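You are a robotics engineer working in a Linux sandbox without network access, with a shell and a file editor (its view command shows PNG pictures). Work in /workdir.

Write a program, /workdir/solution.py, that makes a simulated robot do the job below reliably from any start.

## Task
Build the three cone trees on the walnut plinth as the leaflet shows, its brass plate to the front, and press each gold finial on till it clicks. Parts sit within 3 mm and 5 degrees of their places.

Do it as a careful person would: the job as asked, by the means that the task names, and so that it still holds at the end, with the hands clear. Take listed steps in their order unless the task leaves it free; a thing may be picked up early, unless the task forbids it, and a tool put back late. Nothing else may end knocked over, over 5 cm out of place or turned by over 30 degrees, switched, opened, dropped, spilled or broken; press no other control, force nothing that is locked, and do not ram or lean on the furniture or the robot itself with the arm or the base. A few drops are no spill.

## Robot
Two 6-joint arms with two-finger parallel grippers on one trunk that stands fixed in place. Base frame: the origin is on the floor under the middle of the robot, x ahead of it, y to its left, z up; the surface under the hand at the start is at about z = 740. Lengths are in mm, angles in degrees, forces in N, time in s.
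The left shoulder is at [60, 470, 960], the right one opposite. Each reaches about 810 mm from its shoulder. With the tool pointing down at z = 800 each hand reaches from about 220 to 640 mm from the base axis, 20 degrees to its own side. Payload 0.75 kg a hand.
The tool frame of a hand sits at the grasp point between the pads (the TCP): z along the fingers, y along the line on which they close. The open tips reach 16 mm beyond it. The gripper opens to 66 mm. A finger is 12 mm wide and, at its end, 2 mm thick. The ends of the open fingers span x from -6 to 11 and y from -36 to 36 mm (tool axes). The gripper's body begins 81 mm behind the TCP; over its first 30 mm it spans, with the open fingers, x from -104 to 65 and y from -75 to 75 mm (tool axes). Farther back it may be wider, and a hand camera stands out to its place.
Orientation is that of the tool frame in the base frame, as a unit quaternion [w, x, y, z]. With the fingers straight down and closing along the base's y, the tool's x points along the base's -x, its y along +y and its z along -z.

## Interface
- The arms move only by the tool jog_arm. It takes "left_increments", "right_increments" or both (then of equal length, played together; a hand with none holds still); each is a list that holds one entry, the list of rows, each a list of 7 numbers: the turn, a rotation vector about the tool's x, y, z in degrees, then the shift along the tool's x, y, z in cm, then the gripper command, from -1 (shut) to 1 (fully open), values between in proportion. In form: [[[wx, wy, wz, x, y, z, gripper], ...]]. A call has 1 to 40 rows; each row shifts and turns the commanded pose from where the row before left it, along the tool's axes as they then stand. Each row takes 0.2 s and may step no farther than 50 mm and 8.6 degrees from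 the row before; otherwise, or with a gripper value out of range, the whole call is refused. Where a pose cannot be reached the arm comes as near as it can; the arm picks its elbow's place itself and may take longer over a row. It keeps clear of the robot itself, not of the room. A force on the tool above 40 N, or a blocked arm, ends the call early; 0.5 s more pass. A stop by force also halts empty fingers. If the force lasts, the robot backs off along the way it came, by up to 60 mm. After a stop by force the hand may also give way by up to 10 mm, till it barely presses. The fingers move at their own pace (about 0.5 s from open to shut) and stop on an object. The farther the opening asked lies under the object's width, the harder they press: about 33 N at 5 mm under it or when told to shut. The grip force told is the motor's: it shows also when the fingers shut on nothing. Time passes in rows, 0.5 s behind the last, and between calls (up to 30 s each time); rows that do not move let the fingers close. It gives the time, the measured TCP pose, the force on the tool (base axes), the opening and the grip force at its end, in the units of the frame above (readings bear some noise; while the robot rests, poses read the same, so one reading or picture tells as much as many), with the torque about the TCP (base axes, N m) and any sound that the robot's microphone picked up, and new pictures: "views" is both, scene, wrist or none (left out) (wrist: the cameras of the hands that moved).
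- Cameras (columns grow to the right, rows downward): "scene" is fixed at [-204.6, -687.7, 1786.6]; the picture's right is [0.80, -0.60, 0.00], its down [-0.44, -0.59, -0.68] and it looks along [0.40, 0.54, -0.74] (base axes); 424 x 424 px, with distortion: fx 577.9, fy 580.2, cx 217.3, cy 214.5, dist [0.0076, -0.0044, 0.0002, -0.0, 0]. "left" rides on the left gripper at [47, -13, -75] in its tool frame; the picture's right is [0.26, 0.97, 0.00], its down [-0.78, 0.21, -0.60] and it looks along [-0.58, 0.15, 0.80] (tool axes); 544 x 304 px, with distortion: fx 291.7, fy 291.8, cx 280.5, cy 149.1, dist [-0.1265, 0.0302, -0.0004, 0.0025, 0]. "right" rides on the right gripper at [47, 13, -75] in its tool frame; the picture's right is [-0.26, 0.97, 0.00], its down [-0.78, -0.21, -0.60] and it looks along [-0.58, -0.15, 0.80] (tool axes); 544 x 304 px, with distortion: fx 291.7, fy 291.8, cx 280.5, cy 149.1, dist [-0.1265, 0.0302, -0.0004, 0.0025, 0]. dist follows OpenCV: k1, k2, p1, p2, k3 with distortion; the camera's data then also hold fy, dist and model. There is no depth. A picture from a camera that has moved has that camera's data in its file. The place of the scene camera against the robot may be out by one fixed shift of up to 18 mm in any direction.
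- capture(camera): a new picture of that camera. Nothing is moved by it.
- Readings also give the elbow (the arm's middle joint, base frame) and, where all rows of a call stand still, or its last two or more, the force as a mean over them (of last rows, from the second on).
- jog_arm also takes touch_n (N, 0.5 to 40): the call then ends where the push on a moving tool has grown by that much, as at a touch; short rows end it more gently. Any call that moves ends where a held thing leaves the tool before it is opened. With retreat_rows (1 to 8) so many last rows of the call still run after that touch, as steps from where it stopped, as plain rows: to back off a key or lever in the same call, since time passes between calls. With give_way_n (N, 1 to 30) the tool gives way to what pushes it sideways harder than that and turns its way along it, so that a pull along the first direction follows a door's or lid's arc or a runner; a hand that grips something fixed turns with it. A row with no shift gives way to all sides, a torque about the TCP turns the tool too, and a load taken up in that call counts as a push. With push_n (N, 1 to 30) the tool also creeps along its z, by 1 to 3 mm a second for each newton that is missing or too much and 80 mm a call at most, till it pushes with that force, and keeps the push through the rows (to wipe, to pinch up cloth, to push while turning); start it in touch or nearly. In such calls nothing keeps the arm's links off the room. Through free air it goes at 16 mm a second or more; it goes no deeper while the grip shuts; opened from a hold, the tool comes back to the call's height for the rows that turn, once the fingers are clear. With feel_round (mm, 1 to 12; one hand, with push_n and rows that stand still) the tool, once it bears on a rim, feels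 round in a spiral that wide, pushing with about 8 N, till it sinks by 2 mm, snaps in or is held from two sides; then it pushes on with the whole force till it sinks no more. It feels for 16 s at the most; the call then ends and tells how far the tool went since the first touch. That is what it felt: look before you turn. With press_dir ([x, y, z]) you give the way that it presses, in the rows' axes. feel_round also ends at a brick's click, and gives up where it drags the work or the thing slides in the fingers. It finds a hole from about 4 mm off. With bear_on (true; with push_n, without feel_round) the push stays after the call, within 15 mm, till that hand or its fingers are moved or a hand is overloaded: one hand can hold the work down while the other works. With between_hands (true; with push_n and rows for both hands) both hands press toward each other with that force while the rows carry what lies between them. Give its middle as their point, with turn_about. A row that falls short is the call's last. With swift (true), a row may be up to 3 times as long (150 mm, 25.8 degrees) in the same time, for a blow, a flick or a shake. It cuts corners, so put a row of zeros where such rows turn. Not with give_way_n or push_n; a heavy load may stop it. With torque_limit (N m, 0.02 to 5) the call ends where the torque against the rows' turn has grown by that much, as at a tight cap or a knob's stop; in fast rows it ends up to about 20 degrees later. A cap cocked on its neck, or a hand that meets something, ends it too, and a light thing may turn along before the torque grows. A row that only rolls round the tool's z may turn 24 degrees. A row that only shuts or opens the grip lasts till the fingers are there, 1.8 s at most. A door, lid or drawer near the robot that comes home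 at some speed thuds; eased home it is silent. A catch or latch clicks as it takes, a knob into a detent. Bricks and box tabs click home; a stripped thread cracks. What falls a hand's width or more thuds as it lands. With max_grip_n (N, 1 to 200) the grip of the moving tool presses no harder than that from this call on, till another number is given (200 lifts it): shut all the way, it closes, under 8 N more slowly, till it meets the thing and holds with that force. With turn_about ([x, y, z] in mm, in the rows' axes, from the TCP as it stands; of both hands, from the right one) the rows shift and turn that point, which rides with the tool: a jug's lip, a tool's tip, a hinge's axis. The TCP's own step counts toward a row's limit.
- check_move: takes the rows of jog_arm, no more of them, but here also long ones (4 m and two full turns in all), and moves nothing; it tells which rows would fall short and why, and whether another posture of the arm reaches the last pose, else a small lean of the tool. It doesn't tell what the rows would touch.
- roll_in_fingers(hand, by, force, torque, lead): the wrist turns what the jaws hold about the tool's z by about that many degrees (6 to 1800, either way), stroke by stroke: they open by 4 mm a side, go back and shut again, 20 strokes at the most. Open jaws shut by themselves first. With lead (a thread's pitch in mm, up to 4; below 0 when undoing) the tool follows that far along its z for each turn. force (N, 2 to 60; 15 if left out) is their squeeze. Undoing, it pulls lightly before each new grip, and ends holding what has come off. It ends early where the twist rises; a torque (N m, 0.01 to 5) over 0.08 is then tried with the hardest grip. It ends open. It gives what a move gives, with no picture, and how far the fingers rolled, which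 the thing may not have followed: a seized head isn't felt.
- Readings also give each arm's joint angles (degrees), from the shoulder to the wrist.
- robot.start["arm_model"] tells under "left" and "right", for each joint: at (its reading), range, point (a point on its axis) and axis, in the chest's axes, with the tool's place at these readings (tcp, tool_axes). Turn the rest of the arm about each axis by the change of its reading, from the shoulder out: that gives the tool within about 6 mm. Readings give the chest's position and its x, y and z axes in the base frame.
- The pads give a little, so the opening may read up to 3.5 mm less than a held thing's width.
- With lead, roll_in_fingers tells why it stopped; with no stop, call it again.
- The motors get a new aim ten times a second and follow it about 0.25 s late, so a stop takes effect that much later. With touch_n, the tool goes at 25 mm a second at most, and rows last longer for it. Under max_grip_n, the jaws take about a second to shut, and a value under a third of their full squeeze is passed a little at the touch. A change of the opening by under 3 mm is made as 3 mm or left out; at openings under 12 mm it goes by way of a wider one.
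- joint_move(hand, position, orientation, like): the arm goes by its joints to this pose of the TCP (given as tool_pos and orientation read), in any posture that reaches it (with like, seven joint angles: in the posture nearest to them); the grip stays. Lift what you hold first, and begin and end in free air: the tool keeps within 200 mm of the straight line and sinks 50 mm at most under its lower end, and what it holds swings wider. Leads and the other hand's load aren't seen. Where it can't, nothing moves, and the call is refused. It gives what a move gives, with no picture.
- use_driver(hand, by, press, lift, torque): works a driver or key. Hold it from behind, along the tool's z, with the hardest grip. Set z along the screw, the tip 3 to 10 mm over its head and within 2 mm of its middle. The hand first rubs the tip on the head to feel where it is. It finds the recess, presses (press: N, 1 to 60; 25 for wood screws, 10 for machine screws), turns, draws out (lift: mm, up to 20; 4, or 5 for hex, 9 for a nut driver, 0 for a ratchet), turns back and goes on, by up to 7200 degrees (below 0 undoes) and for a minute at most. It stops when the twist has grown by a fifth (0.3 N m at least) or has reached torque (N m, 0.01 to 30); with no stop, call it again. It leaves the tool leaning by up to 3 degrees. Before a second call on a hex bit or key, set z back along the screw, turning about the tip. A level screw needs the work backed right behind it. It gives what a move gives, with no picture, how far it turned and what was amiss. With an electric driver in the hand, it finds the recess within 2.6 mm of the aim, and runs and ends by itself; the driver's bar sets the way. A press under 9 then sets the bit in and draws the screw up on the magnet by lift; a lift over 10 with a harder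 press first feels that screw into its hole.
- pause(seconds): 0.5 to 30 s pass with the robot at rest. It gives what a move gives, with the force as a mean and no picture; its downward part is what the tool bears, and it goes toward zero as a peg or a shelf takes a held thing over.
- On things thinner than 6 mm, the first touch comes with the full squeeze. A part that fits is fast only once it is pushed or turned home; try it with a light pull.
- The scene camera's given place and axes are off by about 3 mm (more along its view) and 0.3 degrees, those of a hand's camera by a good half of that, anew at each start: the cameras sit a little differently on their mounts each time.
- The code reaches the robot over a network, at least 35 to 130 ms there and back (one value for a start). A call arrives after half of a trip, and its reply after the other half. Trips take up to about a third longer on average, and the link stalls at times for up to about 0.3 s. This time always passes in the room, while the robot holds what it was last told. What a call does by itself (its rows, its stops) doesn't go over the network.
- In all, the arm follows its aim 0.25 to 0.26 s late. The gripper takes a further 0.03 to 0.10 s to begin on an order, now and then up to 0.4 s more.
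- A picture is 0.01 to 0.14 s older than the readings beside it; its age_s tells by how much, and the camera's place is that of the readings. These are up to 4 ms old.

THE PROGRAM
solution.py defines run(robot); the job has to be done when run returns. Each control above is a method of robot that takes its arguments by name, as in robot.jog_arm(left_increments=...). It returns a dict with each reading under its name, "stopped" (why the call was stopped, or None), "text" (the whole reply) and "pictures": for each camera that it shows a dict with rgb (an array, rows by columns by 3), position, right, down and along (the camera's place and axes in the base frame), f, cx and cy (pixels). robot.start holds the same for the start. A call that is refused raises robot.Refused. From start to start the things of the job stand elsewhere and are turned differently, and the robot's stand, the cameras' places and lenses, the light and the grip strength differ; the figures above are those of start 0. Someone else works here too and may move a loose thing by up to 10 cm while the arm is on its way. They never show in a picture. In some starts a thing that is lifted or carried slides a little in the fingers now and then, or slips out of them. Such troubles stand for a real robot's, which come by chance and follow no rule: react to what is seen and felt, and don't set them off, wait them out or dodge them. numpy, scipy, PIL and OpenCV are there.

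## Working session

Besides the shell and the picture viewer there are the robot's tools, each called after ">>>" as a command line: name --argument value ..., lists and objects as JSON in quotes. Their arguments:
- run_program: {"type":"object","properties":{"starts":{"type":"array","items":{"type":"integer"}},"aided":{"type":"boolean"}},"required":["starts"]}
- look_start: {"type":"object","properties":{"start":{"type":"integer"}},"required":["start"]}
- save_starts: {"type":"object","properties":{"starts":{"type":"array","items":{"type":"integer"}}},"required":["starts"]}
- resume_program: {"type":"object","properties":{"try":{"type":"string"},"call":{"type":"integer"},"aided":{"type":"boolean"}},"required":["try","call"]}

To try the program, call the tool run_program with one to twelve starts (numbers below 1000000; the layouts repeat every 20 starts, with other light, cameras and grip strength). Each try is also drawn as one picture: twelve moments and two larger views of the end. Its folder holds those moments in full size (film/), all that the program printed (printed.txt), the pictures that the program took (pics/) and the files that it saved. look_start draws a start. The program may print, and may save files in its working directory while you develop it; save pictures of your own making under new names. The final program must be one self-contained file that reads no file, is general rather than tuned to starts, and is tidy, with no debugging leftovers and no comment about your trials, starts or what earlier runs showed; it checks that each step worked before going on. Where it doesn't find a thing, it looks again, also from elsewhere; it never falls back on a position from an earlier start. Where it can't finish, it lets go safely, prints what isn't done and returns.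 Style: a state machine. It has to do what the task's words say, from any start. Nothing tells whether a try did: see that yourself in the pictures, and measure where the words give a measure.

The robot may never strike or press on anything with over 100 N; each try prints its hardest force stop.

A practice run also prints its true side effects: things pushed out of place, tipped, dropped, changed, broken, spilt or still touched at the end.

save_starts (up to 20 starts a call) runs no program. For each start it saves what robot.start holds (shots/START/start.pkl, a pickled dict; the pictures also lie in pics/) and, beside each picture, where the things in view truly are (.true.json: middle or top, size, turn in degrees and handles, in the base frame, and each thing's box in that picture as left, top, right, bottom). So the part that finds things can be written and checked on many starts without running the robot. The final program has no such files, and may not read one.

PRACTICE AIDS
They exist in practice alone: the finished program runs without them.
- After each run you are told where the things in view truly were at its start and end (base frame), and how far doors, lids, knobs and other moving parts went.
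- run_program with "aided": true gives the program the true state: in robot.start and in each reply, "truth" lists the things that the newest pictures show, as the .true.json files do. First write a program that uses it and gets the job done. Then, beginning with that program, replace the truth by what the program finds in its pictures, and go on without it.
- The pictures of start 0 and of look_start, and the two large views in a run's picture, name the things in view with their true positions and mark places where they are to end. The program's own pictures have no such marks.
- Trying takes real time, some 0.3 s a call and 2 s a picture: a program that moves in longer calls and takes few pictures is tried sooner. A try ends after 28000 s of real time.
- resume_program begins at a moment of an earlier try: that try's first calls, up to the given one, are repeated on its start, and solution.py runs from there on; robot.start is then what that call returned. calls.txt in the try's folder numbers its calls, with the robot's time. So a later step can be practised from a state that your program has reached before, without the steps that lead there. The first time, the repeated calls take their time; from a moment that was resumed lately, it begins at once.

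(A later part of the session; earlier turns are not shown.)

>>> run_program --starts '[100,114,111,109]' --aided true

```text
start 100: the program ran to its end; ended at 1440 s after 1158 calls; force stops 1, the hardest at 40 N; side effects: none; picture: runs/037_start100/film.png
truly, at the start (base frame, mm): medium rod middle [490.0, -80.0, 832.0], turned -90.0 degrees; medium disc middle [240.0, 235.0, 756.0], turned -90.0 degrees; striped tree cone middle [347.0, -242.0, 796.0], turned -167.0 degrees; daisy collar middle [484.0, 386.0, 756.0], turned -136.0 degrees; long rod middle [490.0, 60.0, 842.0], turned -90.0 degrees; wooden spool middle [538.0, 3.0, 763.0], turned 129.0 degrees; large disc middle [481.0, 213.0, 756.0], turned -5.0 degrees; paisley tree cone middle [474.0, -256.0, 806.0], turned -156.0 degrees; daisy collar middle [271.0, 354.0, 756.0], turned -15.0 degrees; short rod middle [490.0, -10.0, 822.0], turned -90.0 degrees; wooden spool middle [246.0, -101.0, 763.0], turned 162.0 degrees; small disc middle [392.0, 371.0, 756.0], turned 144.0 degrees; brocade tree cone middle [240.0, -265.0, 786.0], turned 50.0 degrees; daisy collar middle [288.0, 438.0, 756.0], turned -47.0 degrees; gold finial middle [436.0, -368.0, 757.0], turned 123.0 degrees; gold finial middle [355.0, -380.0, 761.0], turned -90.0 degrees
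truly, at the end (base frame, mm): medium rod middle [353.0, 95.0, 838.0], turned -74.0 degrees; wooden spool middle [257.0, 13.0, 763.0], turned -101.0 degrees; medium disc middle [238.0, 235.0, 756.0], turned -90.0 degrees; striped tree cone middle [345.0, -242.0, 796.0], turned -167.0 degrees; daisy collar middle [483.0, 386.0, 756.0], turned -136.0 degrees; long rod middle [355.0, -12.0, 848.0], turned -123.0 degrees; wooden spool middle [536.0, 3.0, 763.0], turned 129.0 degrees; paisley tree cone middle [472.0, -256.0, 806.0], turned -156.0 degrees; daisy collar middle [270.0, 354.0, 756.0], turned -15.0 degrees; short rod middle [353.0, -115.0, 828.0], turned -138.0 degrees; wooden spool middle [244.0, -101.0, 763.0], turned 162.0 degrees; small disc middle [391.0, 371.0, 756.0], turned 144.0 degrees; brocade tree cone middle [238.0, -265.0, 786.0], turned 50.0 degrees; daisy collar middle [287.0, 438.0, 756.0], turned -47.0 degrees; gold finial middle [358.0, -15.0, 948.0], turned 55.0 degrees; gold finial middle [353.0, 95.0, 928.0], turned -113.0 degrees
trouble: the long rod did not go on
trouble: the long rod did not go on
trouble: the long rod did not go on
trouble: the long rod did not go on
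trouble: the long rod did not go on
trouble: the finial has slid in the fingers
trouble: no room to put the finial in its place
trouble: the left arm stopped early: stopped in row 4 (left hand): the force on the tool passed its limit at 40 N (the readings are from after the stop); the commanded pose is now the measured one
trouble: the finial is no longer where it was
not done: the right tree lacks small disc, brocade cone, collar, finial
not done: the middle tree lacks large disc, paisley cone, collar, finial
not done: the left tree lacks medium disc, striped cone, collar, finial
not done: the middle tree's finial stands off its place
built [2, 2, 2] calls 1158 cpu 141 MB 320

start 114: the program ran to its end; ended at 480 s after 299 calls; force stops 0; side effects: none; picture: runs/037_start114/film.png
truly, at the start (base frame, mm): medium rod middle [490.0, -80.0, 832.0], turned -90.0 degrees; wooden spool middle [230.0, 90.0, 763.0], turned -90.0 degrees; medium disc middle [240.0, 235.0, 756.0], turned -90.0 degrees; striped tree cone middle [355.0, -265.0, 796.0], turned -90.0 degrees; daisy collar middle [499.0, 374.0, 756.0], turned 83.0 degrees; long rod middle [490.0, 60.0, 842.0], turned -90.0 degrees; wooden spool middle [440.0, -43.0, 763.0], turned 93.0 degrees; large disc middle [521.0, 257.0, 756.0], turned -129.0 degrees; paisley tree cone middle [463.0, -256.0, 806.0], turned 1.0 degrees; daisy collar middle [362.0, 423.0, 756.0], turned 155.0 degrees; short rod middle [490.0, -10.0, 822.0], turned -90.0 degrees; wooden spool middle [260.0, 161.0, 763.0], turned -28.0 degrees; small disc middle [359.0, 219.0, 756.0], turned 95.0 degrees; brocade tree cone middle [240.0, -265.0, 786.0], turned 50.0 degrees; daisy collar middle [267.0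, 401.0, 756.0], turned 120.0 degrees; gold finial middle [445.0, -380.0, 761.0], turned -90.0 degrees
truly, at the end (base frame, mm): medium rod middle [354.0, 93.0, 838.0], turned -134.0 degrees; wooden spool middle [230.0, 90.0, 763.0], turned -90.0 degrees; medium disc middle [240.0, 235.0, 756.0], turned -90.0 degrees; striped tree cone middle [355.0, -265.0, 796.0], turned -90.0 degrees; daisy collar middle [499.0, 374.0, 756.0], turned 83.0 degrees; long rod middle [352.0, -10.0, 848.0], turned -104.0 degrees; wooden spool middle [440.0, -43.0, 763.0], turned 93.0 degrees; large disc middle [521.0, 257.0, 756.0], turned -129.0 degrees; paisley tree cone middle [463.0, -256.0, 806.0], turned 1.0 degrees; daisy collar middle [362.0, 423.0, 756.0], turned 155.0 degrees; short rod middle [353.0, -117.0, 828.0], turned -81.0 degrees; wooden spool middle [260.0, 161.0, 763.0], turned -28.0 degrees; small disc middle [359.0, 219.0, 756.0], turned 95.0 degrees; brocade tree cone middle [240.0, -265.0, 786.0], turned 50.0 degrees; daisy collar middle [267.0, 401.0, 756.0], turned 120.0 degrees; gold finial middle [349.0, -8.0, 948.0], turned -99.0 degrees
not done: the right tree lacks small disc, brocade cone, collar, finial
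not done: the middle tree lacks large disc, paisley cone, collar, finial
not done: the left tree lacks medium disc, striped cone, collar, finial
not done: the middle tree's finial stands off its place
built [2, 2, 2] calls 299 cpu 38 MB 293

start 111: the program ran to its end; ended at 460 s after 299 calls; force stops 0; side effects: none; picture: runs/037_start111/film.png
truly, at the start (base frame, mm): medium rod middle [490.0, 20.0, 832.0], turned -90.0 degrees; wooden spool middle [451.0, 185.0, 763.0], turned -167.0 degrees; medium disc middle [240.0, 335.0, 756.0], turned -90.0 degrees; striped tree cone middle [355.0, -165.0, 796.0], turned -90.0 degrees; daisy collar middle [455.0, 435.0, 756.0], turned -165.0 degrees; long rod middle [490.0, 160.0, 842.0], turned -90.0 degrees; wooden spool middle [443.0, -14.0, 763.0], turned -94.0 degrees; large disc middle [470.0, 335.0, 756.0], turned -90.0 degrees; paisley tree cone middle [457.0, -152.0, 806.0], turned -63.0 degrees; daisy collar middle [471.0, 545.0, 755.0], turned -111.0 degrees; short rod middle [490.0, 90.0, 822.0], turned -90.0 degrees; wooden spool middle [264.0, 27.0, 763.0], turned 0.0 degrees; small disc middle [352.0, 379.0, 756.0], turned -145.0 degrees; brocade tree cone middle [240.0, -165.0, 786.0], turned 50.0 degrees; daisy collar middle [254.0, 494.0, 756.0], turned 99.0 degrees; gold finial middle [444.0, -266.0, 757.0], turned -157.0 degrees
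truly, at the end (base frame, mm): medium rod middle [355.0, 194.0, 838.0], turned 0.0 degrees; wooden spool middle [451.0, 185.0, 763.0], turned -167.0 degrees; medium disc middle [240.0, 335.0, 756.0], turned -90.0 degrees; striped tree cone middle [355.0, -165.0, 796.0], turned -90.0 degrees; daisy collar middle [455.0, 435.0, 756.0], turned -165.0 degrees; long rod middle [355.0, 89.0, 848.0], turned -90.0 degrees; wooden spool middle [443.0, -14.0, 763.0], turned -94.0 degrees; large disc middle [470.0, 335.0, 756.0], turned -90.0 degrees; paisley tree cone middle [457.0, -152.0, 806.0], turned -63.0 degrees; daisy collar middle [471.0, 545.0, 755.0], turned -111.0 degrees; short rod middle [355.0, -16.0, 828.0], turned -119.0 degrees; wooden spool middle [264.0, 27.0, 763.0], turned 0.0 degrees; small disc middle [352.0, 379.0, 756.0], turned -145.0 degrees; brocade tree cone middle [240.0, -165.0, 786.0], turned 50.0 degrees; daisy collar middle [254.0, 494.0, 756.0], turned 99.0 degrees; gold finial middle [355.0, 194.0, 928.0], turned 114.0 degrees
not done: the right tree lacks small disc, brocade cone, collar, finial
not done: the middle tree lacks large disc, paisley cone, collar, finial
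not done: the left tree lacks medium disc, striped cone, collar, finial
built [2, 2, 2] calls 299 cpu 44 MB 287

start 109: the program ran to its end; ended at 489 s after 316 calls; force stops 0; side effects: none; picture: runs/037_start109/film.png
truly, at the start (base frame, mm): medium rod middle [540.0, 20.0, 832.0], turned -90.0 degrees; wooden spool middle [317.0, 225.0, 763.0], turned 140.0 degrees; medium disc middle [290.0, 335.0, 756.0], turned -90.0 degrees; striped tree cone middle [385.0, -176.0, 796.0], turned -1.0 degrees; daisy collar middle [554.0, 523.0, 756.0], turned -172.0 degrees; long rod middle [540.0, 160.0, 842.0], turned -90.0 degrees; wooden spool middle [544.0, 247.0, 763.0], turned 28.0 degrees; large disc middle [512.0, 408.0, 756.0], turned 12.0 degrees; paisley tree cone middle [525.0, -165.0, 806.0], turned -20.0 degrees; daisy collar middle [374.0, 436.0, 756.0], turned -179.0 degrees; short rod middle [540.0, 90.0, 822.0], turned -90.0 degrees; wooden spool middle [301.0, -76.0, 763.0], turned 168.0 degrees; small disc middle [399.0, 349.0, 756.0], turned -157.0 degrees; brocade tree cone middle [290.0, -165.0, 786.0], turned 50.0 degrees; daisy collar middle [451.0, 527.0, 756.0], turned 172.0 degrees; gold finial middle [495.0, -280.0, 761.0], turned -90.0 degrees
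truly, at the end (base frame, mm): medium rod middle [405.0, 195.0, 838.0], turned -149.0 degrees; wooden spool middle [317.0, 225.0, 763.0], turned 140.0 degrees; medium disc middle [290.0, 335.0, 756.0], turned -90.0 degrees; striped tree cone middle [385.0, -176.0, 796.0], turned -1.0 degrees; daisy collar middle [554.0, 523.0, 756.0], turned -172.0 degrees; long rod middle [404.0, 90.0, 848.0], turned -112.0 degrees; wooden spool middle [544.0, 247.0, 763.0], turned 28.0 degrees; large disc middle [512.0, 408.0, 756.0], turned 12.0 degrees; paisley tree cone middle [525.0, -165.0, 806.0], turned -20.0 degrees; daisy collar middle [374.0, 436.0, 756.0], turned -179.0 degrees; short rod middle [405.0, -15.0, 828.0], turned -114.0 degrees; wooden spool middle [301.0, -76.0, 763.0], turned 168.0 degrees; small disc middle [399.0, 349.0, 756.0], turned -157.0 degrees; brocade tree cone middle [290.0, -165.0, 786.0], turned 50.0 degrees; daisy collar middle [451.0, 527.0, 756.0], turned 172.0 degrees; gold finial middle [405.0, -15.0, 908.0], turned -86.0 degrees
not done: the right tree lacks small disc, brocade cone, collar, finial
not done: the middle tree lacks large disc, paisley cone, collar, finial
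not done: the left tree lacks medium disc, striped cone, collar, finial
built [2, 2, 2] calls 316 cpu 43 MB 295
```

```bash
cd /workdir; for r in runs/037*; do echo $r; grep -E "push|SEE|!!|TROUBLE|== .* press|Error" $r/log.txt | cut -c1-150; done
```

```text
runs/037_start100
   TROUBLE 174 the long rod did not go on
   TROUBLE 255 the long rod did not go on
   TROUBLE 382 the long rod did not go on
   TROUBLE 462 the long rod did not go on
   TROUBLE 627 the long rod did not go on
   TROUBLE 754 the finial has slid in the fingers
   TROUBLE 758 no room to put the finial in its place
   == left press finial [350.6  96.8 912.6] tilt 1 -> 2 None lean 1 q [ 51.5  25.7  78.1   2.9  75.5 -38.5]
   SEE toolx [-0.  1. -0.] hole [350.5  96.6 774.4]
   SEE 0 892 [('rod', [353.0, 95.0, 838.0], 0, -67.0), ('finial', [353.0, 95.0, 929.0], 0, -110.0)]
      push 2 z 932.0 [-1.3 -1.2  1.6] [-0.2  0.5  5.7] 65.5
      !! 894 stopped in row 4 (left hand): the force on the tool passed its limit at 40 N (the readings are from after the stop); the commanded pose i
   TROUBLE 894 the left arm stopped early: stopped in row 4 (left hand): the force on the tool passed its limit at 40 N (the readings are from after t
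   TROUBLE 958 the finial is no longer where it was
   == right press finial [352.3  -8.7 935.3] tilt 0 -> 1 None lean 5 q [57.  37.3 54.   1.2 83.5  2.4]
   SEE toolx [-0.6 -0.8 -0.1] hole [351.7  -8.6 774.3]
   SEE 0 1100 [('rod', [356.0, -13.0, 847.0], 3, -123.0), ('finial', [361.0, -16.0, 948.0], 3, 53.0)]
      push 2 z 953.5 [-1.1  0.2  1.7] [-2.1 -4.2  6.2] 66.0
      push 11.0 z 953.2 [-1.4 -0.4  1.4] [-4.1 -8.1  4.8] 66.0
   SEE 11.0 1103 [('rod', [357.0, -14.0, 847.0], 4, -123.0), ('finial', [363.0, -20.0, 948.0], 6, 55.0)]
      !! 1104 None ['heard: snap']
      push 17.0 z 952.2 [-2.1 -0.6  0.4] [-6.2 -8.1  3.9] 66.0
   SEE 17.0 1105 [('rod', [357.0, -14.0, 847.0], 4, -123.0), ('finial', [363.0, -20.0, 947.0], 5, 55.0)]
   SEE 0 1107 [('rod', [357.0, -14.0, 848.0], 4, -123.0), ('finial', [362.0, -19.0, 947.0], 4, 55.0)]
   == right press finial [ 351.4 -112.3  894. ] tilt 1 -> 0 None lean 1 q [49.9 24.4 83.9  1.5 71.6 25.2]
   SEE toolx [-0.9 -0.4 -0. ] hole [ 351.4 -113.4  774.3]
   SEE 0 1148 [('rod', [353.0, -115.0, 828.0], 0, -138.0)]
      push 2 z 913.5 [-0.8  0.8  2.5] [3.6 4.  8.6] 66.0
      !! 1150 None ['heard: snap']
      push 11.0 z 912.6 [-1.9  0.3  1.6] [-6.  -7.8  3.7] 66.0
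   SEE 11.0 1151 [('rod', [352.0, -115.0, 828.0], 1, -138.0)]
   SEE 0 1153 [('rod', [352.0, -115.0, 828.0], 0, -138.0)]
runs/037_start109
   == right press finial [405.3 -12.1 894. ] tilt 2 -> 0 None lean 12 q [ 52.8  41.7  55.1  -0.3  74.3 -12.2]
   SEE toolx [-0.5 -0.9 -0.2] hole [406.7 -13.6 774.3]
   SEE 0 190 [('rod', [405.0, -15.0, 828.0], 0, -113.0), ('finial', [405.0, -15.0, 909.0], 0, -85.0)]
      push 2 z 912.2 [1.3 0.1 0.9] [3.5 5.3 7.3] 66.0
      !! 192 None ['heard: snap']
      push 11.0 z 911.4 [ 0.2 -1.9  0.1] [ -9.1 -12.3   2. ] 66.0
   SEE 11.0 193 [('rod', [403.0, -16.0, 828.0], 1, -113.0), ('finial', [402.0, -16.0, 907.0], 1, -85.0)]
   SEE 0 195 [('rod', [403.0, -15.0, 828.0], 1, -113.0), ('finial', [402.0, -15.0, 907.0], 1, -85.0)]
   == left press finial [404.3  92.5 934.5] tilt 1 -> 1 None lean 1 q [47.7 33.3 60.9  0.  85.5 31.1]
   SEE toolx [-1.   0.3 -0. ] hole [406.1  91.2 774.3]
   SEE 0 237 [('rod', [405.0, 90.0, 848.0], 0, -112.0)]
      push 2 z 951.4 [-0.6  0.3 -0.3] [ 0.9 -0.7  3.7] 65.8
      !! 239 None ['heard: snap']
      push 11.0 z 950.1 [-0.8  0.3 -1.6] [-1.8  2.6  3.9] 65.8
   SEE 11.0 240 [('rod', [404.0, 90.0, 848.0], 0, -112.0)]
   SEE 0 242 [('rod', [404.0, 89.0, 848.0], 0, -112.0)]
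   == left press finial [405.9 196.  913.9] tilt 1 -> 2 None lean 1 q [38.3 19.4 87.6 -0.  72.7 57.7]
   SEE toolx [-1.  -0.3 -0. ] hole [405.7 195.6 774.1]
   SEE 0 305 [('rod', [405.0, 194.0, 838.0], 0, -149.0)]
      push 2 z 931.1 [-1.1  0.5  0. ] [ 1.3 -0.4  4. ] 65.6
      !! 307 None ['heard: snap']
      push 11.0 z 929.7 [-1.6  0.2 -1.4] [-6.4  5.3  4.8] 65.6
   SEE 11.0 308 [('rod', [404.0, 194.0, 838.0], 0, -149.0)]
   SEE 0 310 [('rod', [404.0, 194.0, 838.0], 0, -149.0)]
runs/037_start111
   == right press finial [358.9 -16.  893.4] tilt 1 -> 0 None lean 1 q [56.  42.1 53.   2.1 85.4  4.7]
   SEE toolx [-0.6 -0.8 -0. ] hole [359.  -14.3 773.9]
   SEE 0 189 [('rod', [355.0, -16.0, 828.0], 0, -114.0)]
      push 2 z 911.9 [-1.7  0.1  0.9] [ 0.2 -1.4  6.1] 66.0
      push 11.0 z 911.4 [-1.8  0.4  0.3] [-5.8 -8.5  5. ] 66.0
   SEE 11.0 192 [('rod', [353.0, -14.0, 827.0], 2, -119.0)]
      !! 193 None ['heard: snap']
      push 17.0 z 910.7 [-1.8  0.7 -0.4] [-4.5 -8.5  6.1] 66.0
   SEE 17.0 194 [('rod', [353.0, -14.0, 827.0], 2, -119.0)]
   SEE 0 196 [('rod', [353.0, -14.0, 828.0], 2, -119.0)]
   == left press finial [359.4  89.7 934.6] tilt 1 -> 1 None lean 1 q [50.5 26.5 72.4  2.5 82.  57.6]
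   SEE toolx [-1.  -0.1 -0. ] hole [358.4  90.4 774.3]
   SEE 0 238 [('rod', [355.0, 89.0, 848.0], 0, -90.0)]
      push 2 z 952.2 [0.6 0.8 0.5] [ 1.  -1.4  2.7] 66.0
      push 11.0 z 951.2 [ 1.8  1.8 -0.6] [0.1 0.1 8.1] 66.0
   SEE 11.0 241 [('rod', [356.0, 90.0, 847.0], 1, -90.0)]
      !! 242 None ['heard: snap']
      push 17.0 z 950.0 [ 1.3  1.9 -1.7] [-2.   3.6  5.2] 66.0
   SEE 17.0 243 [('rod', [356.0, 90.0, 847.0], 1, -90.0)]
   SEE 0 245 [('rod', [356.0, 90.0, 848.0], 1, -90.0)]
   == left press finial [360.1 193.6 915.6] tilt 1 -> 2 None lean 1 q [41.2 12.9 96.9  2.5 71.  54.4]
   SEE toolx [-1.  -0.2 -0. ] hole [358.8 194.9 774.1]
   SEE 0 288 [('rod', [355.0, 194.0, 838.0], 0, 0.0), ('finial', [356.0, 193.0, 929.0], 0, 114.0)]
      push 2 z 931.8 [ 0.1  0.9 -0.3] [-2.5  0.8  1. ] 66.0
      !! 290 None ['heard: snap']
      push 11.0 z 930.0 [-0.2  1.6 -2.1] [-5.   3.1  4.9] 66.0
   SEE 11.0 291 [('rod', [356.0, 194.0, 838.0], 0, 0.0), ('finial', [356.0, 194.0, 927.0], 0, 114.0)]
   SEE 0 293 [('rod', [356.0, 194.0, 838.0], 0, 0.0), ('finial', [356.0, 194.0, 927.0], 0, 114.0)]
runs/037_start114
   == right press finial [355.9  -9.3 933.7] tilt 2 -> 1 None lean 7 q [57.3 37.9 53.3 -0.2 84.3 -2.3]
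   SEE toolx [-0.5 -0.9 -0.1] hole [357.6  -8.1 774.7]
   SEE 0 188 [('rod', [354.0, -12.0, 848.0], 0, -106.0), ('finial', [354.0, -12.0, 949.0], 0, -96.0)]
      push 2 z 952.2 [-2.   0.9  1.2] [-4.4 -5.3  1.7] 65.9
      push 11.0 z 951.8 [-1.8  1.3  0.8] [-3.5 -5.6  3.5] 65.9
   SEE 11.0 191 [('rod', [351.0, -9.0, 848.0], 3, -105.0), ('finial', [347.0, -6.0, 948.0], 3, -99.0)]
      !! 192 None ['heard: snap']
      push 17.0 z 950.8 [-1.8  0.7 -0.1] [-0.7 -1.5  2.5] 65.9
   SEE 17.0 193 [('rod', [351.0, -10.0, 848.0], 2, -104.0), ('finial', [349.0, -8.0, 947.0], 2, -99.0)]
   SEE 0 195 [('rod', [352.0, -10.0, 848.0], 2, -104.0), ('finial', [349.0, -8.0, 948.0], 2, -99.0)]
   == right press finial [ 355.7 -113.7  893.6] tilt 1 -> 0 None lean 1 q [ 50.4  24.7  83.4  -0.5  72.4 -15.1]
   SEE toolx [-0.4 -0.9 -0. ] hole [ 357.  -113.7  775. ]
   SEE 0 240 [('rod', [353.0, -117.0, 828.0], 0, -82.0)]
      push 2 z 912.2 [0.4 0.1 1.4] [-0.7  0.   2.8] 65.9
      push 11.0 z 911.8 [ 0.5 -1.5  1.1] [-1.2 -0.5  8.7] 65.9
   SEE 11.0 243 [('rod', [356.0, -118.0, 827.0], 3, -81.0)]
      !! 244 None ['heard: snap']
      push 17.0 z 910.6 [ 0.4 -1.8 -0.2] [-1.4 -1.2  9.2] 65.9
   SEE 17.0 245 [('rod', [356.0, -118.0, 827.0], 3, -81.0)]
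   SEE 0 247 [('rod', [356.0, -118.0, 827.0], 3, -81.0)]
   == left press finial [355.6  96.7 914.3] tilt 1 -> 2 None lean 1 q [49.8 26.  77.   4.3 77.6 57.5]
   SEE toolx [-1.  -0.2 -0. ] hole [355.5  96.4 774.9]
   SEE 0 288 [('rod', [354.0, 95.0, 838.0], 1, -134.0)]
      push 2 z 932.5 [-0.7 -0.8  1. ] [ 0.1 -0.6  7. ] 65.5
      !! 290 None ['heard: snap']
      push 11.0 z 930.9 [-1.2 -0.3 -0.6] [-0.7  0.   9.5] 65.5
   SEE 11.0 291 [('rod', [353.0, 94.0, 837.0], 1, -134.0)]
   SEE 0 293 [('rod', [353.0, 94.0, 838.0], 1, -134.0)]
```

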